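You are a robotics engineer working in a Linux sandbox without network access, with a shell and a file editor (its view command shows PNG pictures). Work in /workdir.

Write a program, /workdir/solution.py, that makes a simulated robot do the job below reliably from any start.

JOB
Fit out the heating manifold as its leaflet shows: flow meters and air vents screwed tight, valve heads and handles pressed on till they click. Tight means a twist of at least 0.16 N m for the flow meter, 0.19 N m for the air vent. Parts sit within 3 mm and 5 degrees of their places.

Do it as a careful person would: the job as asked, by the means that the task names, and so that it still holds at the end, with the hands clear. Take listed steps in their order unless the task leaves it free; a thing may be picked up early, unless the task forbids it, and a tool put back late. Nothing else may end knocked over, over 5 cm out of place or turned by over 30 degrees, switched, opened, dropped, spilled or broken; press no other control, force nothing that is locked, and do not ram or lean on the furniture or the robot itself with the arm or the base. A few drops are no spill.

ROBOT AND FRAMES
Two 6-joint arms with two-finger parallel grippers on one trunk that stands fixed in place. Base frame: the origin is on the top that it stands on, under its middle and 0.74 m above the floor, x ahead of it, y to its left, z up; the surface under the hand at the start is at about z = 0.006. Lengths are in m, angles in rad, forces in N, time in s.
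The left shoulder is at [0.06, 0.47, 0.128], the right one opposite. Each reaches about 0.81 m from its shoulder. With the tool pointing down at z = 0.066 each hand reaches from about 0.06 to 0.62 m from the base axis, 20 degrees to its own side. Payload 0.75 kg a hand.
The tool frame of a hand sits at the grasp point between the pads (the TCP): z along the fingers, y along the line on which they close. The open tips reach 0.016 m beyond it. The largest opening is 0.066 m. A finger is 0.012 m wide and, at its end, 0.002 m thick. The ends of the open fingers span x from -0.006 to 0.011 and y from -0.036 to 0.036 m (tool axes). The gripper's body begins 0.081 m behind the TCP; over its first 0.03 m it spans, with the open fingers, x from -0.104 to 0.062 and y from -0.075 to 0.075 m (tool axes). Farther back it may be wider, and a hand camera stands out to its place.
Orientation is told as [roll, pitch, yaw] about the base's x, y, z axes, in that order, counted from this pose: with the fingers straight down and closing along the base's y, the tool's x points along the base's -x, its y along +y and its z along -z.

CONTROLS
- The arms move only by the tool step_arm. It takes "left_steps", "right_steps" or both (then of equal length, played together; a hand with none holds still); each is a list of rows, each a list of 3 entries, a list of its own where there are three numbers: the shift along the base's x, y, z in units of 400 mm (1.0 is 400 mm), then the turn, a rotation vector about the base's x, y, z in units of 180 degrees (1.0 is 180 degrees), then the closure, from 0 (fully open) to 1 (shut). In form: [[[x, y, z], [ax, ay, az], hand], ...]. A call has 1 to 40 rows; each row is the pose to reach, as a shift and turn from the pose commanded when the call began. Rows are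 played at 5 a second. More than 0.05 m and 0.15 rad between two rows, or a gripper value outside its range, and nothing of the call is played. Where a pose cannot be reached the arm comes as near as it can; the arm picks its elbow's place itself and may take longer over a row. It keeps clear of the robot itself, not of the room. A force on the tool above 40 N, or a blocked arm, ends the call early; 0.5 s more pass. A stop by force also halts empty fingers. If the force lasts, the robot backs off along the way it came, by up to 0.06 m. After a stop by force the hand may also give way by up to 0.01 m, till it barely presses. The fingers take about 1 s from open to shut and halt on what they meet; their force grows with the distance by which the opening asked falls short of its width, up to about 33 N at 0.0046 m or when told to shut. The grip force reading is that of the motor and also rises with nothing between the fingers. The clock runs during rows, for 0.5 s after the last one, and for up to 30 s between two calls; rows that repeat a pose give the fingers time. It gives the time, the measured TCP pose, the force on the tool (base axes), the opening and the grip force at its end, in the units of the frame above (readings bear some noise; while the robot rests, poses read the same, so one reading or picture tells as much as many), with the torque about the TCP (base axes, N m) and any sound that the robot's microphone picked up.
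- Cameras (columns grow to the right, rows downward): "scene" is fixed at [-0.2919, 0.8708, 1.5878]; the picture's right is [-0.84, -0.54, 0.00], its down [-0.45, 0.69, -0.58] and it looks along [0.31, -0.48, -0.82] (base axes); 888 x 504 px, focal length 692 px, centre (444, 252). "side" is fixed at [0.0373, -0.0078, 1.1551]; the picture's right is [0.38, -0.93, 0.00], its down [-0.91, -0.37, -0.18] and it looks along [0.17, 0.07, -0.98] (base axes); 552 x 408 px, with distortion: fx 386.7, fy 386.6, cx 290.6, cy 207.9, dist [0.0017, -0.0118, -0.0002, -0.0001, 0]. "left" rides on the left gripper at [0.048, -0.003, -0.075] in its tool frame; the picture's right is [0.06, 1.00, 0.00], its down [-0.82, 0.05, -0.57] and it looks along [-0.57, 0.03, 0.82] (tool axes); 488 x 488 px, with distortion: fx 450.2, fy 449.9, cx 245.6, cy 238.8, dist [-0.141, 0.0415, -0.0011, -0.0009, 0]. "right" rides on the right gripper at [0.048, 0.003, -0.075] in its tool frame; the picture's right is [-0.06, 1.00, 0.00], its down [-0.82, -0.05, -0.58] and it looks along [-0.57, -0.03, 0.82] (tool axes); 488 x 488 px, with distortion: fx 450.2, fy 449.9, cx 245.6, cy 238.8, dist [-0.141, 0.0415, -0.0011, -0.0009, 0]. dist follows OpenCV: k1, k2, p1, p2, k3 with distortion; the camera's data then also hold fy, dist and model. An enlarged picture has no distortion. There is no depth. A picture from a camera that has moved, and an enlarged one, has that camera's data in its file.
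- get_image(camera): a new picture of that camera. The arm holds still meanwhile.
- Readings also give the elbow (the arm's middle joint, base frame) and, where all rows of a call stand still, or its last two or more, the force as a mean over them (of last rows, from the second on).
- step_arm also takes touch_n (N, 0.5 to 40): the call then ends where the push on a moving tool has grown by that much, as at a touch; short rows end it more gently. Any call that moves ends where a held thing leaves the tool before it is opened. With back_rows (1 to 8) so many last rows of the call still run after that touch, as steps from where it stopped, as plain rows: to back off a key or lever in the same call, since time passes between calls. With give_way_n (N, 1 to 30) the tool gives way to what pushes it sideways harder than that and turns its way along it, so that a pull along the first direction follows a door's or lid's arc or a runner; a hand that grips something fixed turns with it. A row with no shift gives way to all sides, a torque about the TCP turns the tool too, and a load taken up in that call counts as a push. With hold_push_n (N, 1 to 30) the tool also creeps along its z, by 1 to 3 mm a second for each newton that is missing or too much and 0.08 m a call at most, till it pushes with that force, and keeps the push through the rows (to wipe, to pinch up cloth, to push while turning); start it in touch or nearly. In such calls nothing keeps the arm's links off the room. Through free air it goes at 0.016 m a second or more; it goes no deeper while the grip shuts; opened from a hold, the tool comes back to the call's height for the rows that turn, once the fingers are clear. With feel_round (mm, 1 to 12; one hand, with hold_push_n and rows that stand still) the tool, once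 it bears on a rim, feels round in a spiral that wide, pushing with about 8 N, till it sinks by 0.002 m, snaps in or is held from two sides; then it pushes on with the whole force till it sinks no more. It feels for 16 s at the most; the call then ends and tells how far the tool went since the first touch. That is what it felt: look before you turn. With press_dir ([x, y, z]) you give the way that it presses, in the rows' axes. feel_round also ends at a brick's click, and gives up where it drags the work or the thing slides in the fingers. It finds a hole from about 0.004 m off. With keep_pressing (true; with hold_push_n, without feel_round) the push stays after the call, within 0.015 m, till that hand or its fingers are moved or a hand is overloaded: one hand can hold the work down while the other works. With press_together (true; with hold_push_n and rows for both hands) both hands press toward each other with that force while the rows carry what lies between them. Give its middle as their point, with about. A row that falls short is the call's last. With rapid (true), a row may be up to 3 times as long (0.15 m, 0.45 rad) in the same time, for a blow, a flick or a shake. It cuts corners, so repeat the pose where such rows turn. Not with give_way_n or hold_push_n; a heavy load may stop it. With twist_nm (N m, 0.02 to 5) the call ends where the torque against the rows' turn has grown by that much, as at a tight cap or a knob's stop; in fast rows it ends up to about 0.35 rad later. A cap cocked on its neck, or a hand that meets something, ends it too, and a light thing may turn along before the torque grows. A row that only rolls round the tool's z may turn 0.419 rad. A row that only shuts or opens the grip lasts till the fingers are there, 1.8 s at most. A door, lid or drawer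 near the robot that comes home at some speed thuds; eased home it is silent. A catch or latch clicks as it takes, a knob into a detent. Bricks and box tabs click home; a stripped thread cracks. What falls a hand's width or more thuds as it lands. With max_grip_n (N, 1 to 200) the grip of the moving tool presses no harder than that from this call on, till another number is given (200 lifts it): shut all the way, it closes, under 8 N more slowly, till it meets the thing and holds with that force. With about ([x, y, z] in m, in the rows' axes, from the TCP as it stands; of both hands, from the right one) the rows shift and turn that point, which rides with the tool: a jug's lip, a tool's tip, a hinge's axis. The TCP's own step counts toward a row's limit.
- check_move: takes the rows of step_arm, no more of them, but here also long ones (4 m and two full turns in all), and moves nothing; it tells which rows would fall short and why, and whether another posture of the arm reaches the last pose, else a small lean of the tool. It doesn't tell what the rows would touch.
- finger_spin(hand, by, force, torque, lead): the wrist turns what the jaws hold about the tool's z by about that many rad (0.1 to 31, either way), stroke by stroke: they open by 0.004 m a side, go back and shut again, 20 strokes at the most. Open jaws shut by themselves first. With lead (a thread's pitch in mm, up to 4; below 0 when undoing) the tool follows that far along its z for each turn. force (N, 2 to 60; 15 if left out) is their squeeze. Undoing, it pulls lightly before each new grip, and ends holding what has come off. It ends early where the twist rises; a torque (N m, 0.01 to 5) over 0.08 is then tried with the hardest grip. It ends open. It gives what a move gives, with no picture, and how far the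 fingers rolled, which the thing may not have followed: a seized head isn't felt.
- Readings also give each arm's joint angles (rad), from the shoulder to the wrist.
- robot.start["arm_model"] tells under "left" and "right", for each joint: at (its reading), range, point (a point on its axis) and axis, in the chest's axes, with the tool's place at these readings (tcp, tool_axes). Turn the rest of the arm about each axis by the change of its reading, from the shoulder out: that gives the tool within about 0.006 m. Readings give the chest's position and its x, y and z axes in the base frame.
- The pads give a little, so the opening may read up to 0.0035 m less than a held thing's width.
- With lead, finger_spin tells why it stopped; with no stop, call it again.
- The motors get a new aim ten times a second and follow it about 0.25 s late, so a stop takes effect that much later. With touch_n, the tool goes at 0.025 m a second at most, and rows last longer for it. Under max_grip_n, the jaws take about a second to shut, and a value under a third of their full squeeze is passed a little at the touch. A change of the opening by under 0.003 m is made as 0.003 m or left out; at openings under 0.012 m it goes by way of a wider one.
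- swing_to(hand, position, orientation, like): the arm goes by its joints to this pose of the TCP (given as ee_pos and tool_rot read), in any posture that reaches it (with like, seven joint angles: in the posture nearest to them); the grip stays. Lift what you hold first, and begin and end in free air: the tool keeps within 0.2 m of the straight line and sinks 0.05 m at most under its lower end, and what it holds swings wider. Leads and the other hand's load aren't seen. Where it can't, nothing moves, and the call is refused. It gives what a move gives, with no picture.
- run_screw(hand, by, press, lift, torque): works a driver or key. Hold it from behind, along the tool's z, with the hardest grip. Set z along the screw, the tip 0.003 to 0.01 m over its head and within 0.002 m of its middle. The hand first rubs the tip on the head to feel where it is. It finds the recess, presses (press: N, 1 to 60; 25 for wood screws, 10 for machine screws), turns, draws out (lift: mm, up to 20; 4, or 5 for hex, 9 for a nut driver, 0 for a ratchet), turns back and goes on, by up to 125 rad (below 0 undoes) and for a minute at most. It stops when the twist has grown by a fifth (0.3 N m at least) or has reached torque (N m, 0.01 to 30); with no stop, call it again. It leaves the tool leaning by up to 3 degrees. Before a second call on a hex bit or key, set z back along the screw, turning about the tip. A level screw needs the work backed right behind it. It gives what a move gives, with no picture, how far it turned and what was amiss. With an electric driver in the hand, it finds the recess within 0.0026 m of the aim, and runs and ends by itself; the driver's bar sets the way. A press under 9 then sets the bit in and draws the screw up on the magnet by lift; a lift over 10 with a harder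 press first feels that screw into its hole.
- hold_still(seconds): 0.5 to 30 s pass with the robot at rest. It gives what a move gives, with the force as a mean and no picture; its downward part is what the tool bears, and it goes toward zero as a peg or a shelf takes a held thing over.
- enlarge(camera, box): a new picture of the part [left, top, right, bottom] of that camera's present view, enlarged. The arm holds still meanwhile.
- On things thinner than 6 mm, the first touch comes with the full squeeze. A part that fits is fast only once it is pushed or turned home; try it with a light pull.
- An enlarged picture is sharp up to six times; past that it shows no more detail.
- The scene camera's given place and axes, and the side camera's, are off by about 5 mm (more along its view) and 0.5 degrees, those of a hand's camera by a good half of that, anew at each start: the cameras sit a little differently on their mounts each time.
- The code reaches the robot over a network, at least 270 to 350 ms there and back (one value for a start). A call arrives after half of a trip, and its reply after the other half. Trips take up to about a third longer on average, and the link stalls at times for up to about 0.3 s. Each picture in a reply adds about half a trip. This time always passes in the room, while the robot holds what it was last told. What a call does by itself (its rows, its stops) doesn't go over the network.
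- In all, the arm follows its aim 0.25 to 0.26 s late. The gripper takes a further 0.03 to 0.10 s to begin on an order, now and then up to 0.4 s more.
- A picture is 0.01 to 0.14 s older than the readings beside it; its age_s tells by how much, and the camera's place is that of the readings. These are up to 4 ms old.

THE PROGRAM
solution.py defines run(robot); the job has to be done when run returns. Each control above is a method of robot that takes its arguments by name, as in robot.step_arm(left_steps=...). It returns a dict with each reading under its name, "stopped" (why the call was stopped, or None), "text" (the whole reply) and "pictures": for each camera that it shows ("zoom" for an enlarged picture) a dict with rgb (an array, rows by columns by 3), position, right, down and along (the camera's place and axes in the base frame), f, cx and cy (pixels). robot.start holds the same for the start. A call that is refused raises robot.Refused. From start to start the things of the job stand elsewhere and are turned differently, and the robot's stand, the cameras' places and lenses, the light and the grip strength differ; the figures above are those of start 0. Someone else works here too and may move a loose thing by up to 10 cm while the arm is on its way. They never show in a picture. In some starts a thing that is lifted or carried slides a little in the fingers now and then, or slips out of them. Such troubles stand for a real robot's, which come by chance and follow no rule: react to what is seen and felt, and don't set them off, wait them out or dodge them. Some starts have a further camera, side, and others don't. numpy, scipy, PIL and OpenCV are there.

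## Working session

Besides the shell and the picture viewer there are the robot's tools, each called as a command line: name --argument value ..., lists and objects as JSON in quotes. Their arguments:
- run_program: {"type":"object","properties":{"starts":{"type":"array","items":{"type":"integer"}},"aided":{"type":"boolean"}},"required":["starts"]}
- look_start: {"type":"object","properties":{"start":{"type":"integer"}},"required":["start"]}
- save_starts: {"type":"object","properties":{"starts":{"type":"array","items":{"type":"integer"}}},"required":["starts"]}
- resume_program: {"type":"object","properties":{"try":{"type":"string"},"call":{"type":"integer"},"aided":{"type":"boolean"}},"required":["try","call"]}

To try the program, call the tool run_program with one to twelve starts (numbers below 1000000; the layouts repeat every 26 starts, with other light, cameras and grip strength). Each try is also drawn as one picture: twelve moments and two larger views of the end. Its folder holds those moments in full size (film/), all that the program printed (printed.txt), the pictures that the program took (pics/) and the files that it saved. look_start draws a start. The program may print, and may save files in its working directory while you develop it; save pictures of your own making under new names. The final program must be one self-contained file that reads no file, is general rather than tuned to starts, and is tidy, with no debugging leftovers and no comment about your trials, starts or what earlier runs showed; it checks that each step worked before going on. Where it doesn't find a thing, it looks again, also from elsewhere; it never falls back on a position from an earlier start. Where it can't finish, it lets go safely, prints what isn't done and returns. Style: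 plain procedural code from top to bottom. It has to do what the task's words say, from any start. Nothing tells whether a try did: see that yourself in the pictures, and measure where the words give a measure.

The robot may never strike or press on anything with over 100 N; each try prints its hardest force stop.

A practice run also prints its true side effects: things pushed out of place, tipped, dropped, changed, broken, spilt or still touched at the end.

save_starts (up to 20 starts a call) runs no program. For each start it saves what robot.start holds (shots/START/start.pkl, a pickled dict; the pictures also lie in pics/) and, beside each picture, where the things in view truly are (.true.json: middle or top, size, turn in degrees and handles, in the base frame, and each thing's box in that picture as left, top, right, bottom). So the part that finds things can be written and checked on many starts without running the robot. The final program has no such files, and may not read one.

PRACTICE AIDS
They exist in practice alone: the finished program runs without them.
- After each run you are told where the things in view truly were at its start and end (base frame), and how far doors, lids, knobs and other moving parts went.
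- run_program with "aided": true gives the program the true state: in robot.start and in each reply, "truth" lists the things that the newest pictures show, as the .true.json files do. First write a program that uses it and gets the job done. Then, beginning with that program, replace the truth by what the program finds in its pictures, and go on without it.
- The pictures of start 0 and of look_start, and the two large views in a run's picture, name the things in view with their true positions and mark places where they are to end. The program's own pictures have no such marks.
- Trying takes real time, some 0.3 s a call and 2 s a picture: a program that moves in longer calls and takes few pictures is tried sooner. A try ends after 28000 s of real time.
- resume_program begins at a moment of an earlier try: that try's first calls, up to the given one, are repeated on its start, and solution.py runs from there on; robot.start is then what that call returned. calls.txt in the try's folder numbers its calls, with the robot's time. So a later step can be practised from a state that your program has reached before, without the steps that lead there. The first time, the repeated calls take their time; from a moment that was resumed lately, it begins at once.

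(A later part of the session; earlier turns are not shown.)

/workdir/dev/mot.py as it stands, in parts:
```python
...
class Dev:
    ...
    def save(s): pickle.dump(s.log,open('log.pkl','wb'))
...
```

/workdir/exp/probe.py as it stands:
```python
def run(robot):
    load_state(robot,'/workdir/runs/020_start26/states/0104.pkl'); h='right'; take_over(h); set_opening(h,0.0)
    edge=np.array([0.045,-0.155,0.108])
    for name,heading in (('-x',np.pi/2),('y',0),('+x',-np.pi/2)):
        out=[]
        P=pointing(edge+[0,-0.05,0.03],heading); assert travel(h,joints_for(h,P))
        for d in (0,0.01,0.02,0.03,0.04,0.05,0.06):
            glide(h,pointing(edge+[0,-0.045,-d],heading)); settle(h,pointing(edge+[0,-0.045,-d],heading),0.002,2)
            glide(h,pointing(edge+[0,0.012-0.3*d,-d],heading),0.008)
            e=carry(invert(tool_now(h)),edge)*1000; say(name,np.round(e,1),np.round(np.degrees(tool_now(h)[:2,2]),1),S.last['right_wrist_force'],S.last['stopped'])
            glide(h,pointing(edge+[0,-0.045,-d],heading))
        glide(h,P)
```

run_program --starts '[6036,6037,6038,6039,6040,6041,6042,6043,6044,6045,6046,6047]' --aided false

```text
start 6036: the program ran to its end; ended at 2504 s after 1251 calls; force stops 0; side effects: none; picture: runs/074_start6036/film.png
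truly, at the start (base frame, m): flow meter middle [0.096, -0.085, 0.013], turned -8.0 degrees; flow meter middle [0.297, -0.367, 0.013], turned -92.0 degrees; flow meter middle [0.522, -0.31, 0.013], turned -163.0 degrees; flow meter middle [0.172, -0.161, 0.013], turned 130.0 degrees; air vent middle [0.204, -0.375, 0.016], turned 176.0 degrees; air vent middle [0.445, -0.056, 0.02], turned 36.0 degrees; valve head middle [0.397, 0.272, 0.02], turned 116.0 degrees; valve head middle [0.39, 0.376, 0.02], turned 177.0 degrees; valve head middle [0.191, 0.27, 0.02], turned 45.0 degrees; valve head middle [0.176, 0.134, 0.02], turned 134.0 degrees; valve handle middle [0.062, 0.305, 0.008], turned 66.0 degrees; valve handle middle [0.204, 0.024, 0.008], turned -112.0 degrees; manifold leaflet middle [0.614, 0.011, 0.133], turned -88.0 degrees
truly, at the end (base frame, m): flow meter middle [0.39, -0.08, 0.123], turned -92.0 degrees; flow meter middle [0.39, -0.03, 0.123], turned -49.0 degrees; flow meter middle [0.39, 0.02, 0.123], turned -160.0 degrees; flow meter middle [0.39, 0.07, 0.123], turned -174.0 degrees; air vent middle [0.3, -0.14, 0.098], turned -75.0 degrees; air vent middle [0.39, -0.14, 0.132], turned 0.0 degrees; valve head middle [0.3, 0.02, 0.107], turned 119.0 degrees; valve head middle [0.3, -0.08, 0.107], turned 91.0 degrees; valve head middle [0.3, 0.07, 0.107], turned 99.0 degrees; valve head middle [0.3, -0.03, 0.107], turned -99.0 degrees; valve handle middle [0.39, 0.13, 0.126], turned -90.0 degrees; valve handle middle [0.3, 0.13, 0.092], turned 90.0 degrees; cable grommet middle [0.21, -0.58, 0.023], turned -90.0 degrees; consumer unit cover middle [0.355, -0.53, 0.013], turned -90.0 degrees; cable grommet middle [0.21, -0.64, 0.023],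 turned -90.0 degrees; cable grommet middle [0.21, -0.7, 0.023], turned -90.0 degrees
One flow meter is tight at 0.31 N m.
The flow meter slipped out of the fingers; looking for it.
One flow meter is tight at 0.27 N m.
One flow meter is tight at 0.28 N m.
One flow meter is tight at 0.29 N m.
One air vent is tight at 0.33 N m.
One air vent is tight at 0.34 N m.
One valve head clicked home.
One valve head clicked home.
One valve head clicked home.
One valve head clicked home.
One red handle clicked home.
One blue handle clicked home.

start 6037: the program ran to its end; ended at 2848 s after 1409 calls; force stops 0; side effects: none; picture: runs/074_start6037/film.png
truly, at the start (base frame, m): flow meter middle [0.252, -0.163, 0.013], turned -167.0 degrees; flow meter middle [0.246, -0.05, 0.015], turned 157.0 degrees; flow meter middle [0.463, -0.019, 0.013], turned -106.0 degrees; flow meter middle [0.164, -0.203, 0.013], turned -58.0 degrees; air vent middle [0.342, -0.073, 0.029], turned -104.0 degrees; air vent middle [0.175, -0.043, 0.016], turned 68.0 degrees; valve head middle [0.381, 0.39, 0.02], turned -22.0 degrees; valve head middle [0.409, 0.258, 0.02], turned -89.0 degrees; valve head middle [0.344, 0.3, 0.02], turned -5.0 degrees; valve head middle [0.16, 0.095, 0.02], turned 1.0 degrees; valve handle middle [0.085, 0.258, 0.008], turned 17.0 degrees; valve handle middle [0.259, 0.273, 0.008], turned -162.0 degrees; manifold leaflet middle [0.607, -0.009, 0.133], turned -87.0 degrees
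truly, at the end (base frame, m): flow meter middle [0.39, -0.03, 0.123], turned -53.0 degrees; flow meter middle [0.39, -0.08, 0.123], turned 77.0 degrees; flow meter middle [0.39, 0.07, 0.123], turned -121.0 degrees; flow meter middle [0.39, 0.02, 0.123], turned 91.0 degrees; air vent middle [0.3, -0.14, 0.098], turned 54.0 degrees; air vent middle [0.39, -0.14, 0.132], turned -12.0 degrees; valve head middle [0.3, -0.03, 0.107], turned 81.0 degrees; valve head middle [0.3, 0.07, 0.107], turned 71.0 degrees; valve head middle [0.3, 0.02, 0.107], turned 130.0 degrees; valve head middle [0.3, -0.079, 0.107], turned -80.0 degrees; valve handle middle [0.39, 0.13, 0.126], turned 90.0 degrees; valve handle middle [0.3, 0.13, 0.092], turned 90.0 degrees; cable grommet middle [0.21, -0.58, 0.023], turned -90.0 degrees; consumer unit cover middle [0.355, -0.53, 0.013], turned -90.0 degrees; cable grommet middle [0.21, -0.64, 0.023], turned -90.0 degrees; cable grommet middle [0.21, -0.7, 0.023], turned -90.0 degrees
The air vent slipped out of the fingers; looking for it.
One flow meter is tight at 0.30 N m.
One flow meter is tight at 0.31 N m.
One flow meter is tight at 0.30 N m.
One flow meter is tight at 0.28 N m.
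One air vent is tight at 0.35 N m.
One air vent is tight at 0.32 N m.
One valve head clicked home.
One valve head clicked home.
One valve head clicked home.
One valve head clicked home.
One red handle clicked home.
One blue handle clicked home.

start 6038: the program ran to its end; ended at 2925 s after 1445 calls; force stops 0; side effects: none; picture: runs/074_start6038/film.png
truly, at the start (base frame, m): flow meter middle [0.149, -0.072, 0.013], turned -104.0 degrees; flow meter middle [0.39, -0.258, 0.013], turned -39.0 degrees; flow meter middle [0.168, -0.184, 0.013], turned 7.0 degrees; flow meter middle [0.486, -0.194, 0.013], turned 91.0 degrees; air vent middle [0.483, -0.014, 0.016], turned -130.0 degrees; air vent middle [0.437, 0.012, 0.016], turned -9.0 degrees; valve head middle [0.236, 0.168, 0.02], turned 135.0 degrees; valve head middle [0.337, 0.522, 0.02], turned -97.0 degrees; valve head middle [0.142, 0.143, 0.02], turned 146.0 degrees; valve head middle [0.104, 0.288, 0.02], turned 2.0 degrees; valve handle middle [0.474, 0.164, 0.008], turned 16.0 degrees; valve handle middle [0.118, 0.027, 0.008], turned 112.0 degrees; manifold leaflet middle [0.614, 0.105, 0.133], turned -90.0 degrees; consumer unit cover middle [0.355, -0.43, 0.013], turned -90.0 degrees
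truly, at the end (base frame, m): flow meter middle [0.39, 0.17, 0.123], turned 110.0 degrees; flow meter middle [0.39, 0.12, 0.123], turned -72.0 degrees; flow meter middle [0.39, 0.02, 0.123], turned -34.0 degrees; flow meter middle [0.39, 0.07, 0.123], turned -50.0 degrees; air vent middle [0.39, -0.04, 0.132], turned -123.0 degrees; air vent middle [0.3, -0.04, 0.098], turned 127.0 degrees; valve head middle [0.3, 0.02, 0.107], turned -102.0 degrees; valve head middle [0.3, 0.12, 0.107], turned 80.0 degrees; valve head middle [0.3, 0.071, 0.107], turned -87.0 degrees; valve head middle [0.3, 0.17, 0.107], turned 62.0 degrees; valve handle middle [0.39, 0.23, 0.126], turned -89.0 degrees; valve handle middle [0.3, 0.23, 0.092], turned 90.0 degrees; cable grommet middle [0.21, -0.54, 0.023], turned -90.0 degrees; cable grommet middle [0.21, -0.6, 0.023], turned -90.0 degrees; cable grommet middle [0.21, -0.48, 0.023], turned -90.0 degrees; consumer unit cover middle [0.355, -0.43, 0.013], turned -90.0 degrees
One flow meter is tight at 0.29 N m.
One flow meter is tight at 0.28 N m.
One flow meter is tight at 0.30 N m.
One flow meter is tight at 0.29 N m.
One air vent is tight at 0.31 N m.
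One air vent is tight at 0.34 N m.
One valve head clicked home.
One valve head clicked home.
One valve head clicked home.
One valve head clicked home.
One red handle clicked home.
One blue handle clicked home.

start 6039: the program ran to its end; ended at 2611 s after 1300 calls; force stops 0; side effects: none; picture: runs/074_start6039/film.png
truly, at the start (base frame, m): flow meter middle [0.482, -0.279, 0.013], turned -100.0 degrees; flow meter middle [0.172, -0.257, 0.013], turned -3.0 degrees; flow meter middle [0.181, -0.161, 0.013], turned -171.0 degrees; flow meter middle [0.271, -0.344, 0.013], turned -177.0 degrees; air vent middle [0.448, -0.355, 0.017], turned 84.0 degrees; air vent middle [0.352, -0.063, 0.029], turned -3.0 degrees; valve head middle [0.244, 0.24, 0.02], turned -42.0 degrees; valve head middle [0.136, 0.33, 0.02], turned 20.0 degrees; valve head middle [0.491, 0.274, 0.02], turned 127.0 degrees; valve head middle [0.185, 0.124, 0.02], turned 99.0 degrees; valve handle middle [0.289, 0.376, 0.008], turned 17.0 degrees; valve handle middle [0.358, 0.231, 0.008], turned -98.0 degrees; manifold leaflet middle [0.616, 0.014, 0.133], turned -89.0 degrees; consumer unit cover middle [0.355, -0.53, 0.013], turned -90.0 degrees
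truly, at the end (base frame, m): flow meter middle [0.39, -0.08, 0.123], turned -69.0 degrees; flow meter middle [0.39, -0.03, 0.123], turned -94.0 degrees; flow meter middle [0.39, 0.02, 0.123], turned 28.0 degrees; flow meter middle [0.39, 0.07, 0.123], turned 6.0 degrees; air vent middle [0.39, -0.14, 0.132], turned -6.0 degrees; air vent middle [0.3, -0.14, 0.098], turned 26.0 degrees; valve head middle [0.3, 0.02, 0.107], turned 82.0 degrees; valve head middle [0.3, -0.08, 0.107], turned -86.0 degrees; valve head middle [0.3, -0.03, 0.107], turned 81.0 degrees; valve head middle [0.3, 0.07, 0.107], turned 58.0 degrees; valve handle middle [0.39, 0.13, 0.126], turned 90.0 degrees; valve handle middle [0.3, 0.13, 0.092], turned 90.0 degrees; consumer unit cover middle [0.355, -0.53, 0.013], turned -90.0 degrees; cable grommet middle [0.21, -0.58, 0.023], turned -90.0 degrees; cable grommet middle [0.21, -0.64, 0.023], turned -90.0 degrees; cable grommet middle [0.21, -0.7, 0.023], turned -90.0 degrees
One flow meter is tight at 0.27 N m.
One flow meter is tight at 0.28 N m.
One flow meter is tight at 0.30 N m.
One flow meter is tight at 0.30 N m.
One air vent is tight at 0.37 N m.
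One air vent is tight at 0.31 N m.
One valve head clicked home.
One valve head clicked home.
One valve head clicked home.
One valve head clicked home.
One red handle clicked home.
One blue handle clicked home.

start 6040: the program ran to its end; ended at 2566 s after 1318 calls; force stops 0; side effects: none; picture: runs/074_start6040/film.png
truly, at the start (base frame, m): flow meter middle [0.143, -0.004, 0.013], turned 133.0 degrees; flow meter middle [0.182, -0.135, 0.013], turned 127.0 degrees; flow meter middle [0.461, -0.022, 0.013], turned 29.0 degrees; flow meter middle [0.568, -0.262, 0.013], turned -177.0 degrees; air vent middle [0.238, -0.019, 0.016], turned 160.0 degrees; air vent middle [0.209, -0.197, 0.024], turned 179.0 degrees; valve head middle [0.473, 0.265, 0.02], turned 27.0 degrees; valve head middle [0.219, 0.1, 0.02], turned -8.0 degrees; valve head middle [0.036, 0.316, 0.02], turned 158.0 degrees; valve head middle [0.113, 0.153, 0.02], turned -180.0 degrees; valve handle middle [0.161, 0.249, 0.008], turned 12.0 degrees; valve handle middle [0.34, 0.466, 0.008], turned -126.0 degrees; manifold leaflet middle [0.614, 0.105, 0.133], turned -90.0 degrees; cover screw middle [0.215, -0.355, 0.016], turned -90.0 degrees; cover screw middle [0.215, -0.395, 0.016], turned -90.0 degrees; consumer unit cover middle [0.355, -0.43, 0.013], turned -90.0 degrees
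truly, at the end (base frame, m): flow meter middle [0.39, 0.12, 0.123], turned 32.0 degrees; flow meter middle [0.39, 0.07, 0.123], turned -69.0 degrees; flow meter middle [0.39, 0.17, 0.123], turned 93.0 degrees; flow meter middle [0.39, 0.02, 0.123], turned -64.0 degrees; air vent middle [0.3, -0.04, 0.098], turned 96.0 degrees; air vent middle [0.39, -0.04, 0.132], turned -43.0 degrees; valve head middle [0.3, 0.02, 0.107], turned -80.0 degrees; valve head middle [0.3, 0.07, 0.107], turned 81.0 degrees; valve head middle [0.3, 0.12, 0.107], turned -132.0 degrees; valve head middle [0.3, 0.17, 0.107], turned -108.0 degrees; valve handle middle [0.39, 0.23, 0.126], turned -89.0 degrees; valve handle middle [0.3, 0.23, 0.092], turned -91.0 degrees; cable grommet middle [0.21, -0.54, 0.023], turned -90.0 degrees; cable grommet middle [0.21, -0.6, 0.023], turned -90.0 degrees; cable grommet middle [0.21, -0.48, 0.023], turned -90.0 degrees; consumer unit cover middle [0.355, -0.43, 0.013], turned -90.0 degrees
One flow meter is tight at 0.28 N m.
One flow meter is tight at 0.31 N m.
One flow meter is tight at 0.28 N m.
One flow meter is tight at 0.29 N m.
One air vent is tight at 0.32 N m.
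One air vent is tight at 0.36 N m.
One valve head clicked home.
One valve head clicked home.
One valve head clicked home.
One valve head clicked home.
One red handle clicked home.
One blue handle clicked home.

start 6041: the program ran to its end; ended at 2790 s after 1404 calls; force stops 1, the hardest at 40 N; side effects: none; picture: runs/074_start6041/film.png
truly, at the start (base frame, m): flow meter middle [0.14, -0.157, 0.013], turned -72.0 degrees; flow meter middle [0.128, -0.01, 0.013], turned 121.0 degrees; flow meter middle [0.218, -0.079, 0.013], turned 94.0 degrees; flow meter middle [0.351, -0.355, 0.013], turned -117.0 degrees; air vent middle [0.249, -0.37, 0.016], turned -87.0 degrees; air vent middle [0.184, -0.244, 0.017], turned 62.0 degrees; valve head middle [0.471, 0.093, 0.02], turned -144.0 degrees; valve head middle [0.236, 0.089, 0.02], turned 94.0 degrees; valve head middle [0.044, 0.232, 0.02], turned 48.0 degrees; valve head middle [0.447, 0.227, 0.02], turned 79.0 degrees; valve handle middle [0.372, 0.407, 0.008], turned 44.0 degrees; valve handle middle [0.247, 0.008, 0.008], turned -98.0 degrees; manifold leaflet middle [0.618, 0.026, 0.133], turned -91.0 degrees; consumer unit cover middle [0.355, -0.53, 0.013], turned -90.0 degrees
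truly, at the end (base frame, m): flow meter middle [0.39, -0.08, 0.123], turned -52.0 degrees; flow meter middle [0.39, 0.02, 0.123], turned 91.0 degrees; flow meter middle [0.39, -0.03, 0.123], turned 22.0 degrees; flow meter middle [0.39, 0.07, 0.123], turned 43.0 degrees; air vent middle [0.3, -0.14, 0.098], turned -67.0 degrees; air vent middle [0.39, -0.14, 0.132], turned -69.0 degrees; valve head middle [0.3, 0.02, 0.107], turned 139.0 degrees; valve head middle [0.3, -0.08, 0.107], turned 79.0 degrees; valve head middle [0.3, 0.07, 0.107], turned 113.0 degrees; valve head middle [0.3, -0.03, 0.107], turned 101.0 degrees; valve handle middle [0.39, 0.13, 0.126], turned 90.0 degrees; valve handle middle [0.3, 0.13, 0.092], turned 90.0 degrees; cable grommet middle [0.21, -0.58, 0.023], turned -90.0 degrees; consumer unit cover middle [0.355, -0.53, 0.013], turned -90.0 degrees; cable grommet middle [0.21, -0.64, 0.023], turned -90.0 degrees; cable grommet middle [0.21, -0.7, 0.023], turned -90.0 degrees
One flow meter is tight at 0.30 N m.
One flow meter is tight at 0.27 N m.
One flow meter is tight at 0.28 N m.
One flow meter is tight at 0.26 N m.
One air vent is tight at 0.32 N m.
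One air vent is tight at 0.30 N m.
One valve head clicked home.
One valve head clicked home.
One valve head clicked home.
One valve head clicked home.
One red handle clicked home.
One blue handle clicked home.

start 6042: the program ran to its end; ended at 2525 s after 1268 calls; force stops 0; side effects: none; picture: runs/074_start6042/film.png
truly, at the start (base frame, m): flow meter middle [0.134, -0.083, 0.013], turned -102.0 degrees; flow meter middle [0.256, 0.079, 0.016], turned -148.0 degrees; flow meter middle [0.513, -0.174, 0.013], turned 171.0 degrees; flow meter middle [0.216, -0.073, 0.013], turned 68.0 degrees; air vent middle [0.47, 0.115, 0.016], turned 18.0 degrees; air vent middle [0.338, 0.078, 0.028], turned 165.0 degrees; valve head middle [0.255, 0.411, 0.02], turned 42.0 degrees; valve head middle [0.181, 0.212, 0.02], turned -7.0 degrees; valve head middle [0.155, 0.332, 0.02], turned -62.0 degrees; valve head middle [0.454, 0.248, 0.02], turned 136.0 degrees; valve handle middle [0.531, 0.608, 0.008], turned 64.0 degrees; valve handle middle [0.395, 0.433, 0.008], turned -79.0 degrees; cable grommet middle [0.21, -0.44, 0.023], turned -90.0 degrees; cable grommet middle [0.21, -0.5, 0.023], turned -90.0 degrees; cable grommet middle [0.21, -0.38, 0.023], turned -90.0 degrees; consumer unit cover middle [0.355, -0.33, 0.013], turned -90.0 degrees
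truly, at the end (base frame, m): flow meter middle [0.39, 0.12, 0.123], turned -111.0 degrees; flow meter middle [0.39, 0.22, 0.123], turned 69.0 degrees; flow meter middle [0.39, 0.17, 0.123], turned -88.0 degrees; flow meter middle [0.39, 0.27, 0.123], turned 68.0 degrees; air vent middle [0.3, 0.06, 0.098], turned -51.0 degrees; air vent middle [0.39, 0.06, 0.132], turned 146.0 degrees; valve head middle [0.3, 0.12, 0.107], turned -89.0 degrees; valve head middle [0.3, 0.27, 0.107], turned 69.0 degrees; valve head middle [0.3, 0.17, 0.107], turned -102.0 degrees; valve head middle [0.3, 0.22, 0.107], turned -119.0 degrees; valve handle middle [0.39, 0.33, 0.126], turned 90.0 degrees; valve handle middle [0.3, 0.33, 0.092], turned 90.0 degrees; cable grommet middle [0.21, -0.5, 0.023], turned -90.0 degrees; comb busbar middle [0.21, -0.621, 0.021], turned -90.0 degrees; cable grommet middle [0.21, -0.44, 0.023], turned -90.0 degrees; cable grommet middle [0.21, -0.38, 0.023], turned -90.0 degrees
One flow meter is tight at 0.31 N m.
One flow meter is tight at 0.27 N m.
One flow meter is tight at 0.27 N m.
One flow meter is tight at 0.29 N m.
One air vent is tight at 0.33 N m.
One air vent is tight at 0.36 N m.
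One valve head clicked home.
One valve head clicked home.
One valve head clicked home.
One valve head clicked home.
One red handle clicked home.
One blue handle clicked home.

start 6043: the program ran to its end; ended at 2854 s after 1375 calls; force stops 0; side effects: none; picture: runs/074_start6043/film.png
truly, at the start (base frame, m): flow meter middle [0.237, -0.032, 0.013], turned 164.0 degrees; flow meter middle [0.433, -0.17, 0.015], turned -6.0 degrees; flow meter middle [0.477, -0.085, 0.013], turned -56.0 degrees; flow meter middle [0.335, -0.369, 0.013], turned -168.0 degrees; air vent middle [0.338, -0.024, 0.029], turned -105.0 degrees; air vent middle [0.452, -0.304, 0.017], turned 127.0 degrees; valve head middle [0.333, 0.289, 0.02], turned -62.0 degrees; valve head middle [0.442, 0.077, 0.02], turned 85.0 degrees; valve head middle [0.392, 0.401, 0.02], turned 159.0 degrees; valve head middle [0.43, 0.212, 0.02], turned -27.0 degrees; valve handle middle [0.137, 0.252, 0.008], turned 36.0 degrees; valve handle middle [0.204, 0.123, 0.008], turned 141.0 degrees; manifold leaflet middle [0.621, 0.019, 0.133], turned -90.0 degrees
truly, at the end (base frame, m): flow meter middle [0.39, -0.03, 0.123], turned 40.0 degrees; flow meter middle [0.39, 0.07, 0.123], turned -147.0 degrees; flow meter middle [0.39, -0.08, 0.123], turned -140.0 degrees; flow meter middle [0.39, 0.02, 0.123], turned 51.0 degrees; air vent middle [0.3, -0.14, 0.098], turned 37.0 degrees; air vent middle [0.39, -0.14, 0.132], turned 19.0 degrees; valve head middle [0.3, 0.02, 0.107], turned 82.0 degrees; valve head middle [0.3, -0.03, 0.107], turned 115.0 degrees; valve head middle [0.3, -0.08, 0.107], turned 88.0 degrees; valve head middle [0.3, 0.071, 0.107], turned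 60.0 degrees; valve handle middle [0.39, 0.13, 0.126], turned 90.0 degrees; valve handle middle [0.3, 0.13, 0.092], turned 90.0 degrees; consumer unit cover middle [0.355, -0.53, 0.013], turned -90.0 degrees; cable grommet middle [0.21, -0.58, 0.023], turned -90.0 degrees; cable grommet middle [0.21, -0.64, 0.023], turned -90.0 degrees; cable grommet middle [0.21, -0.7, 0.023], turned -90.0 degrees
The air vent slipped out of the fingers; looking for it.
One flow meter is tight at 0.26 N m.
One flow meter is tight at 0.26 N m.
One flow meter is tight at 0.30 N m.
One flow meter is tight at 0.29 N m.
One air vent is tight at 0.34 N m.
One air vent is tight at 0.32 N m.
One valve head clicked home.
One valve head clicked home.
One valve head clicked home.
One valve head clicked home.
One red handle clicked home.
One blue handle clicked home.

start 6044: the program ran to its end; ended at 2534 s after 1256 calls; force stops 0; side effects: none; picture: runs/074_start6044/film.png
truly, at the start (base frame, m): flow meter middle [0.477, -0.058, 0.013], turned -75.0 degrees; flow meter middle [0.123, -0.104, 0.013], turned -129.0 degrees; flow meter middle [0.525, -0.322, 0.013], turned -110.0 degrees; flow meter middle [0.27, -0.367, 0.013], turned -44.0 degrees; air vent middle [0.138, -0.164, 0.016], turned 171.0 degrees; air vent middle [0.347, -0.073, 0.028], turned -143.0 degrees; valve head middle [0.12, 0.209, 0.02], turned 109.0 degrees; valve head middle [0.229, 0.141, 0.02], turned 143.0 degrees; valve head middle [0.221, 0.328, 0.02], turned 84.0 degrees; valve head middle [0.418, 0.251, 0.02], turned -158.0 degrees; valve handle middle [0.539, 0.31, 0.008], turned -119.0 degrees; valve handle middle [0.259, 0.22, 0.008], turned -155.0 degrees; manifold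 leaflet middle [0.621, 0.027, 0.133], turned -91.0 degrees
truly, at the end (base frame, m): flow meter middle [0.39, -0.03, 0.123], turned -102.0 degrees; flow meter middle [0.39, 0.07, 0.123], turned 116.0 degrees; flow meter middle [0.39, -0.08, 0.123], turned -33.0 degrees; flow meter middle [0.39, 0.02, 0.123], turned -122.0 degrees; air vent middle [0.3, -0.14, 0.098], turned 85.0 degrees; air vent middle [0.39, -0.14, 0.132], turned 11.0 degrees; valve head middle [0.3, 0.021, 0.107], turned 100.0 degrees; valve head middle [0.3, -0.03, 0.107], turned 100.0 degrees; valve head middle [0.3, 0.07, 0.107], turned 55.0 degrees; valve head middle [0.3, -0.08, 0.107], turned -59.0 degrees; valve handle middle [0.39, 0.13, 0.126], turned 90.0 degrees; valve handle middle [0.3, 0.13, 0.092], turned 92.0 degrees; cable grommet middle [0.21, -0.58, 0.023], turned -90.0 degrees; consumer unit cover middle [0.355, -0.53, 0.013], turned -90.0 degrees; cable grommet middle [0.21, -0.64, 0.023], turned -90.0 degrees; cable grommet middle [0.21, -0.7, 0.023], turned -90.0 degrees
One flow meter is tight at 0.30 N m.
One flow meter is tight at 0.29 N m.
One flow meter is tight at 0.32 N m.
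One flow meter is tight at 0.28 N m.
One air vent is tight at 0.33 N m.
One air vent is tight at 0.55 N m.
One valve head clicked home.
One valve head clicked home.
One valve head clicked home.
One valve head clicked home.
One red handle clicked home.
One blue handle clicked home.

start 6045: the program ran to its end; ended at 2525 s after 1243 calls; force stops 0; side effects: none; picture: runs/074_start6045/film.png
truly, at the start (base frame, m): flow meter middle [0.245, -0.049, 0.015], turned -172.0 degrees; flow meter middle [0.171, -0.202, 0.013], turned 35.0 degrees; flow meter middle [0.195, 0.097, 0.013], turned -70.0 degrees; flow meter middle [0.191, -0.323, 0.013], turned 39.0 degrees; air vent middle [0.474, -0.173, 0.017], turned 177.0 degrees; air vent middle [0.229, -0.155, 0.017], turned 135.0 degrees; valve head middle [0.218, 0.36, 0.02], turned 1.0 degrees; valve head middle [0.151, 0.288, 0.02], turned -67.0 degrees; valve head middle [0.467, 0.072, 0.02], turned -68.0 degrees; valve head middle [0.374, 0.366, 0.02], turned -52.0 degrees; valve handle middle [0.232, 0.205, 0.008], turned -1.0 degrees; valve handle middle [0.443, 0.241, 0.008], turned -112.0 degrees; manifold leaflet middle [0.614, 0.005, 0.133], turned -90.0 degrees
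truly, at the end (base frame, m): flow meter middle [0.39, 0.07, 0.123], turned 67.0 degrees; flow meter middle [0.39, -0.08, 0.123], turned -68.0 degrees; flow meter middle [0.39, -0.03, 0.123], turned 41.0 degrees; flow meter middle [0.39, 0.02, 0.123], turned -146.0 degrees; air vent middle [0.3, -0.14, 0.098], turned -72.0 degrees; air vent middle [0.39, -0.14, 0.132], turned -41.0 degrees; valve head middle [0.299, 0.071, 0.107], turned 102.0 degrees; valve head middle [0.3, -0.08, 0.107], turned -78.0 degrees; valve head middle [0.3, 0.02, 0.107], turned 76.0 degrees; valve head middle [0.3, -0.03, 0.107], turned 120.0 degrees; valve handle middle [0.39, 0.13, 0.126], turned 90.0 degrees; valve handle middle [0.3, 0.13, 0.092], turned 90.0 degrees; consumer unit cover middle [0.355, -0.53, 0.013], turned -90.0 degrees; cable grommet middle [0.21, -0.58, 0.023], turned -90.0 degrees; cable grommet middle [0.21, -0.64, 0.023], turned -90.0 degrees; cable grommet middle [0.21, -0.7, 0.023], turned -90.0 degrees
One flow meter is tight at 0.26 N m.
One flow meter is tight at 0.28 N m.
One flow meter is tight at 0.30 N m.
One flow meter is tight at 0.30 N m.
One air vent is tight at 0.31 N m.
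One air vent is tight at 0.34 N m.
One valve head clicked home.
One valve head clicked home.
One valve head clicked home.
One valve head clicked home.
One red handle clicked home.
One blue handle clicked home.

start 6046: the program ran to its end; ended at 2720 s after 1362 calls; force stops 0; side effects: none; picture: runs/074_start6046/film.png
truly, at the start (base frame, m): flow meter middle [0.218, -0.233, 0.013], turned 68.0 degrees; flow meter middle [0.246, -0.129, 0.013], turned -117.0 degrees; flow meter middle [0.462, -0.144, 0.013], turned -166.0 degrees; flow meter middle [0.088, -0.211, 0.013], turned -123.0 degrees; air vent middle [0.343, -0.188, 0.016], turned -83.0 degrees; air vent middle [0.434, -0.219, 0.017], turned 92.0 degrees; valve head middle [0.235, 0.158, 0.02], turned 171.0 degrees; valve head middle [0.161, 0.294, 0.02], turned -39.0 degrees; valve head middle [0.233, 0.415, 0.02], turned 9.0 degrees; valve head middle [0.247, 0.043, 0.02], turned 98.0 degrees; valve handle middle [0.159, 0.15, 0.008], turned 127.0 degrees; valve handle middle [0.332, 0.366, 0.008], turned 71.0 degrees; manifold leaflet middle [0.621, -0.008, 0.133], turned -90.0 degrees; consumer unit cover middle [0.355, -0.53, 0.013], turned -90.0 degrees
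truly, at the end (base frame, m): flow meter middle [0.39, 0.07, 0.123], turned -147.0 degrees; flow meter middle [0.39, -0.08, 0.123], turned -113.0 degrees; flow meter middle [0.39, -0.03, 0.123], turned -70.0 degrees; flow meter middle [0.39, 0.02, 0.123], turned -85.0 degrees; air vent middle [0.39, -0.14, 0.132], turned -56.0 degrees; air vent middle [0.3, -0.14, 0.098], turned -74.0 degrees; valve head middle [0.3, -0.03, 0.107], turned 152.0 degrees; valve head middle [0.3, 0.02, 0.107], turned 91.0 degrees; valve head middle [0.3, 0.071, 0.107], turned 110.0 degrees; valve head middle [0.3, -0.08, 0.107], turned 81.0 degrees; valve handle middle [0.39, 0.13, 0.126], turned -90.0 degrees; valve handle middle [0.3, 0.13, 0.092], turned -90.0 degrees; cable grommet middle [0.21, -0.58, 0.023], turned -90.0 degrees; consumer unit cover middle [0.355, -0.53, 0.013], turned -90.0 degrees; cable grommet middle [0.21, -0.64, 0.023], turned -90.0 degrees; cable grommet middle [0.21, -0.7, 0.023], turned -90.0 degrees
The flow meter slipped out of the fingers; looking for it.
One flow meter is tight at 0.27 N m.
One flow meter is tight at 0.27 N m.
One flow meter is tight at 0.26 N m.
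One flow meter is tight at 0.33 N m.
One air vent is tight at 0.33 N m.
One air vent is tight at 0.31 N m.
One valve head clicked home.
One valve head clicked home.
One valve head clicked home.
One valve head clicked home.
One red handle clicked home.
One blue handle clicked home.

start 6047: the program ran to its end; ended at 2440 s after 1287 calls; force stops 0; side effects: none; picture: runs/074_start6047/film.png
truly, at the start (base frame, m): flow meter middle [0.437, -0.112, 0.013], turned 112.0 degrees; flow meter middle [0.337, -0.26, 0.013], turned -28.0 degrees; flow meter middle [0.169, -0.288, 0.013], turned -179.0 degrees; flow meter middle [0.16, -0.109, 0.013], turned -172.0 degrees; air vent middle [0.219, 0.1, 0.017], turned -107.0 degrees; air vent middle [0.497, -0.163, 0.017], turned -87.0 degrees; valve head middle [0.275, 0.344, 0.02], turned 103.0 degrees; valve head middle [0.157, 0.331, 0.02], turned -138.0 degrees; valve head middle [0.576, 0.435, 0.02], turned 47.0 degrees; valve head middle [0.094, 0.157, 0.02], turned -76.0 degrees; valve handle middle [0.399, 0.334, 0.008], turned 135.0 degrees; valve handle middle [0.161, 0.21, 0.008], turned 94.0 degrees; manifold leaflet middle [0.617, 0.131, 0.133], turned -90.0 degrees
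truly, at the end (base frame, m): flow meter middle [0.39, 0.02, 0.123], turned -94.0 degrees; flow meter middle [0.39, 0.07, 0.123], turned -83.0 degrees; flow meter middle [0.39, 0.17, 0.123], turned 75.0 degrees; flow meter middle [0.39, 0.12, 0.123], turned 84.0 degrees; air vent middle [0.39, -0.04, 0.132], turned -140.0 degrees; air vent middle [0.3, -0.04, 0.098], turned -49.0 degrees; valve head middle [0.3, 0.12, 0.107], turned -111.0 degrees; valve head middle [0.3, 0.07, 0.107], turned 69.0 degrees; valve head middle [0.3, 0.17, 0.107], turned -131.0 degrees; valve head middle [0.3, 0.02, 0.107], turned -109.0 degrees; valve handle middle [0.39, 0.23, 0.126], turned -90.0 degrees; valve handle middle [0.3, 0.23, 0.092], turned -90.0 degrees; cable grommet middle [0.21, -0.54, 0.023], turned -90.0 degrees; cable grommet middle [0.21, -0.6, 0.023], turned -90.0 degrees; cable grommet middle [0.21, -0.48, 0.023], turned -90.0 degrees; consumer unit cover middle [0.355, -0.43, 0.013], turned -90.0 degrees
One flow meter is tight at 0.27 N m.
One flow meter is tight at 0.31 N m.
One flow meter is tight at 0.30 N m.
One flow meter is tight at 0.28 N m.
One air vent is tight at 0.35 N m.
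One air vent is tight at 0.35 N m.
One valve head clicked home.
One valve head clicked home.
One valve head clicked home.
One valve head clicked home.
One red handle clicked home.
One blue handle clicked home.
```

View /workdir/runs/074_start6044/film.png

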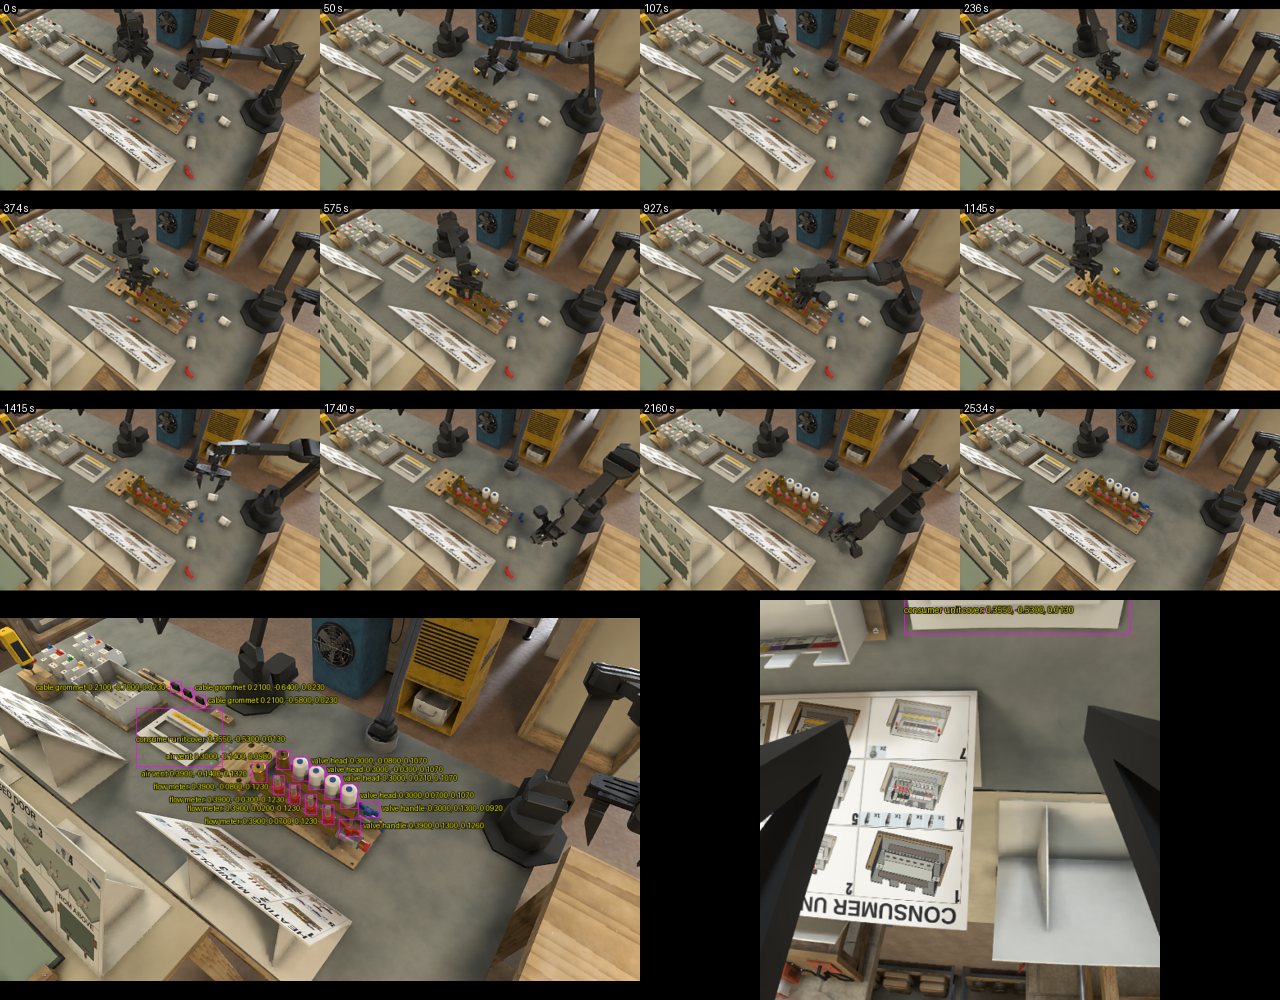

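```bash
cd /workdir && ls runs/074_start6041 runs/074_start6041/film; head -5 runs/074_start6041/calls.txt | cut -c1-250; grep -niE "limit|stopp|crack" runs/074_start6041/calls.txt | cut -c1-250 | head; for r in runs/074_*; do echo $r $(grep -ciE "crack" $r/calls.txt) $(grep -c "tight at" $r/printed.txt) $(grep -c "clicked home" $r/printed.txt) $(grep -c slipped $r/printed.txt) $(cmp $r/solution.py solution.py && echo same); done; cat tmp/probe.py
```

```text
runs/074_start6041:
calls.txt
film
film.png
pics
printed.txt
solution.py

runs/074_start6041/film:
00_0s.png
01_48s.png
02_130s.png
03_250s.png
04_401s.png
05_620s.png
06_949s.png
07_1168s.png
08_1440s.png
09_1789s.png
10_2440s.png
11_2790s.png
1 2.3 s swing_to
2 4.6 s swing_to
3 5.0 s get_image
4 11.3 s step_arm
5 12.7 s hold_still
runs/074_start6036 0 6 6 1 same
runs/074_start6037 0 6 6 1 same
runs/074_start6038 0 6 6 0 same
runs/074_start6039 0 6 6 0 same
runs/074_start6040 0 6 6 0 same
runs/074_start6041 0 6 6 0 same
runs/074_start6042 0 6 6 0 same
runs/074_start6043 0 6 6 1 same
runs/074_start6044 0 6 6 0 same
runs/074_start6045 0 6 6 0 same
runs/074_start6046 0 6 6 1 same
runs/074_start6047 0 6 6 0 same
def run(robot):
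    print(robot.start["text"][:1800])
    robot.get_image(camera="scene")
    robot.get_image(camera="left")
    robot.get_image(camera="right")
```

```bash
cd /workdir && python3 - <<'E'
import glob
from PIL import Image, ImageDraw
ims=[]
for r in sorted(glob.glob('runs/074_*')):
    f=sorted(glob.glob(r+'/film/11_*'))[0]
    im=Image.open(f).convert('RGB'); print(r, im.size)
    im=im.resize((444*1,int(im.size[1]*444/im.size[0])),Image.LANCZOS)
    ImageDraw.Draw(im).text((4,4),r[-4:],fill=(255,255,0))
    ims.append(im)
w,h=ims[0].size
M=Image.new('RGB',(3*w,4*h))
for i,im in enumerate(ims): M.paste(im,((i%3)*w,(i//3)*h))
M.save('tmp/ends.png')
E
grep -n "def twist\|def run_down\|def screw\|def tighten\|tight at" solution.py
```

```text
runs/074_start6036 (640, 400)
runs/074_start6037 (640, 400)
runs/074_start6038 (640, 400)
runs/074_start6039 (640, 400)
runs/074_start6040 (640, 400)
runs/074_start6041 (640, 400)
runs/074_start6042 (640, 400)
runs/074_start6043 (640, 400)
runs/074_start6044 (640, 400)
runs/074_start6045 (640, 400)
runs/074_start6046 (640, 400)
runs/074_start6047 (640, 400)
1904:def run_down(seat, way, opening):
1936:                    mark_fast(seat, f"is tight at {twist:.2f} N m")
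1946:def screw_tight(seat):
```

View /workdir/tmp/ends.png

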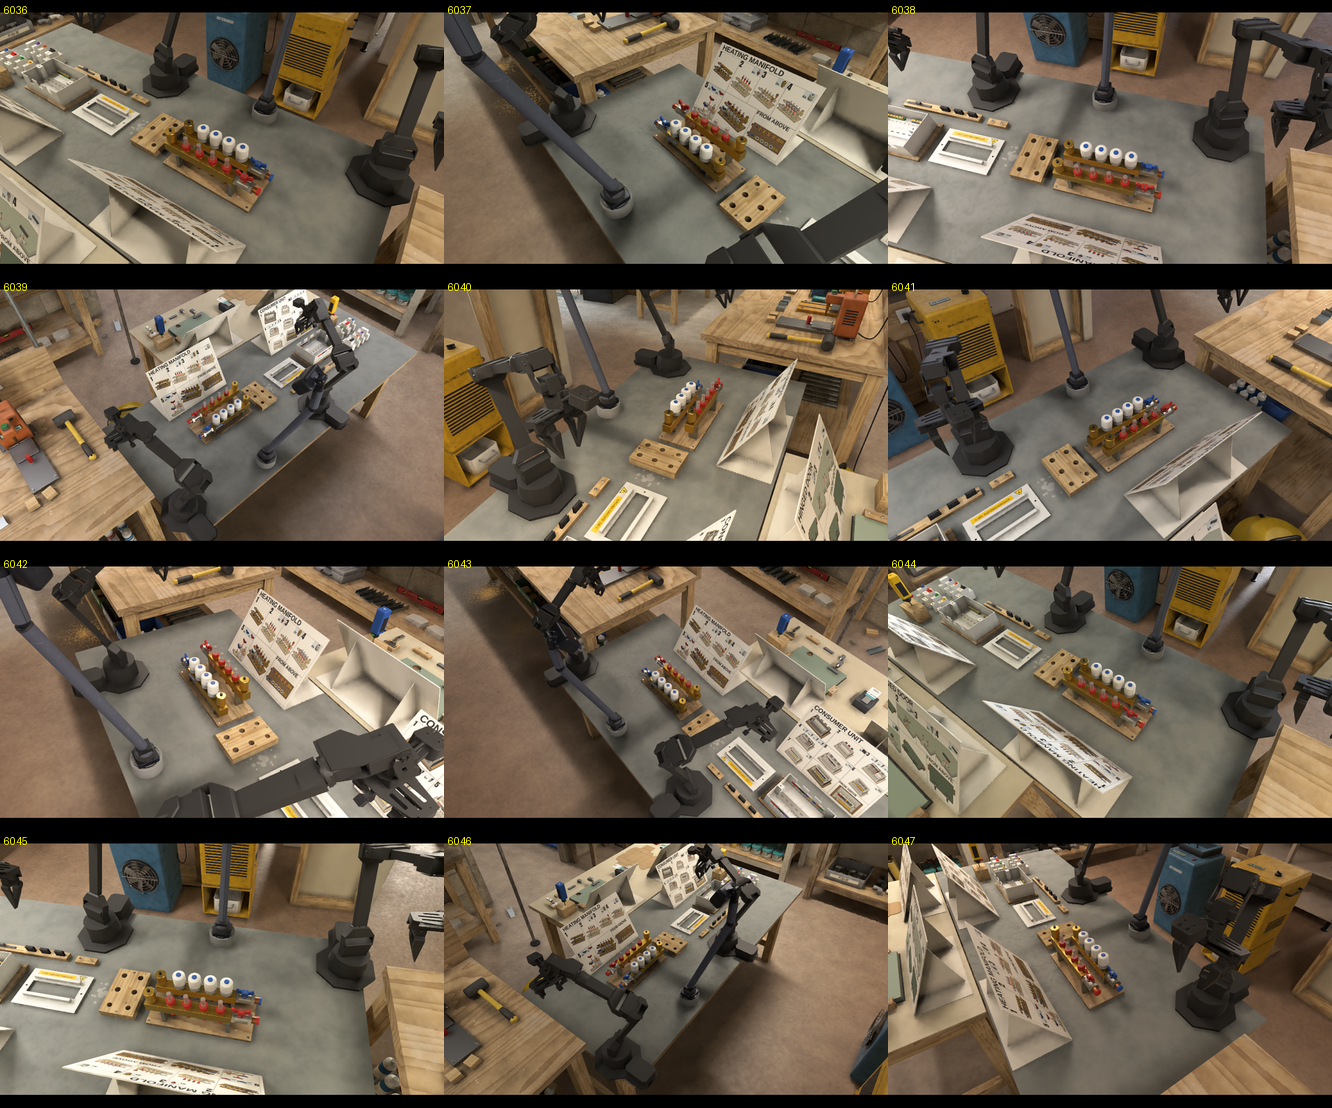

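```bash
cd /workdir && sed -n 1868,1985p solution.py
```

```text
def go_back_up(way):
    now = joints_now(way.hand)
    follow(way.hand, between(now, np.append(way.joints[0, :5], now[5])), 0.01)


def roll(hand, by):
    """Turn the tool about its own z, clockwise as seen from behind; gives the twist against that."""
    aim, count = S.arms[hand].aim, int(abs(by) / 0.4) + 1
    reply = play(hand, [aim @ spin(angle * Z) for angle in np.linspace(0, by, count + 1)[1:]])
    return -read_pose(hand, reply)[:3, 2] @ reply[hand + "_ft_torque"]


def room_to_roll(hand):
    return 2.6 - SIDE[hand] * joints_now(hand)[5]


def tips_at(hand, joints):
    return (tool_at(hand, joints) @ shift(FINGER[0, 0] * Z))[..., :3, 3]


def pushing_aims(hand, forces):
    """Aims with which the fingertips push down with these forces.

    Each joint is aimed past its place by as much as it will yield, so that the tips do not stray sideways.
    """
    joints, aimed = joints_now(hand), solve_linkage(hand, S.arms[hand].aim, bend_now(hand))
    yielding = (tips_at(hand, joints) - tips_at(hand, joints + 1e-5 * np.eye(6)))[:, 2] / 1e-5 / STIFFNESS
    return list(linkage(hand, aimed + np.outer(forces, yielding))[0])


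def rolled_as_now(way):
    return way.tool @ spin(turn_of(invert(way.tool) @ tool_now(way.hand))[2] * Z)


def run_down(seat, way, opening):
    """Stroke by stroke, run the part down its thread with a light grip, then tighten it with a firm one."""
    hand, (needed, _, width) = way.hand, THREADS[seat.kind]
    twist, friction, firm = 0.0, None, False
    for _ in range(7):
        # The open fingers go back higher up, where they pass over the neighbours.
        set_opening(hand, opening)
        go_back_up(way)
        roll(hand, room_to_roll(hand) - 5.2)
        goal = rolled_as_now(way)
        glide(hand, shift(0.016 * Z) @ goal, 0.008)
        settle(hand, shift(0.016 * Z) @ goal, 0.0015, 3)
        if length((tool_now(hand) - goal)[:3, 3]) < 0.028:
            glide(hand, goal, 0.004)
            settle(hand, goal, 0.0012, 4)
        if length((tool_now(hand) - goal)[:3, 3]) > 0.006:
            return
        set_opening(hand, 0, max_grip_n=200 if firm else 14)
        if grip_width(hand) < 0.005:
            mark_empty(seat)
        if abs(grip_width(hand) - width) > 0.006:
            return
        if seat.turned < 0.4 * THREAD_RUN:
            play(hand, pushing_aims(hand, [4]))
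        while room_to_roll(hand) > 0.3:
            step = np.clip((1.8 * needed - twist) / 0.7, 0.05, 0.4) if firm else 0.8 if friction is None else 2.6
            step = min(step, room_to_roll(hand))
            reading = roll(hand, step)
            friction = min(reading, 0.1) if friction is None else friction
            seat.turned, twist = seat.turned + step, reading - friction
            if twist > 1.6 * needed:
                if seat.turned > 0.6 * THREAD_RUN:
                    mark_fast(seat, f"is tight at {twist:.2f} N m")
                else:  # it binds before it is down
                    roll(hand, -0.4)
                    seat.turned -= 0.4
                return
            if not firm and (twist > 0.07 or seat.turned > 0.8 * THREAD_RUN):
                firm = True
                set_opening(hand, 0, max_grip_n=200)


def screw_tight(seat):
    """Take the part that stands on the seat from above and screw it in."""
    _, height, width = THREADS[seat.kind]
    opening, tips = width + 0.007, seat.pose[:3, 3] + (height + 0.001) * Z
    ways = way_from_above(seat, tips, opening, CIRCLE)
    way = max(ways, key=lambda way: way.merit - 0.03 * SIDE[way.hand] * way.joints[1, 5], default=None)
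    if not way or come_from_above(seat, way, opening + 0.008) is None:
        return
    run_down(seat, way, opening)
    set_opening(way.hand, opening + 0.004, max_grip_n=200)
    go_back_up(way)


def bear_down(hand, seat, lean):
    """Press with the touching fingertips, harder and harder, till it clicks; meanwhile undo the part's lean."""
    wanted, aside, forces = tips_at(hand, joints_now(hand)) - lean, np.zeros(3), (7, *range(11, 36, 3))
    for force, aim in zip(forces, pushing_aims(hand, forces)):
        for _ in range(4):
            stopped = play(hand, [shift(S.manifold[:3, :3] @ aside) @ aim] * 2)["stopped"]
            tips = tips_at(hand, joints_now(hand))
            if "snap" in S.heard:
                mark_fast(seat, "clicked home")
            elif tips[2] < seat.pose[2, 3] + TOP[seat.kind] - 0.007:
                mark_empty(seat)
            if stopped or seat.state != "loose":
                return
            miss = (wanted - tips) * [1, 1, 0]
            aside = np.clip(aside + np.clip(0.7 * miss, -0.002, 0.002), -0.006, 0.006)
            if length(miss) < 0.001 or force < 10:
                break


def press_home(seat):
    """Set the fingertips on the top of the part and press it straight down."""
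    top = TOP[seat.kind] * Z
    ways = way_from_above(seat, carry(seat.pose, top), 0.01, CIRCLE[::18] if is_handle(seat.kind) else CIRCLE)
    way = max(ways, key=lambda way: way.merit, default=None)
    pose = way and come_from_above(seat, way, 0.03)
    if pose is None:
        return
```

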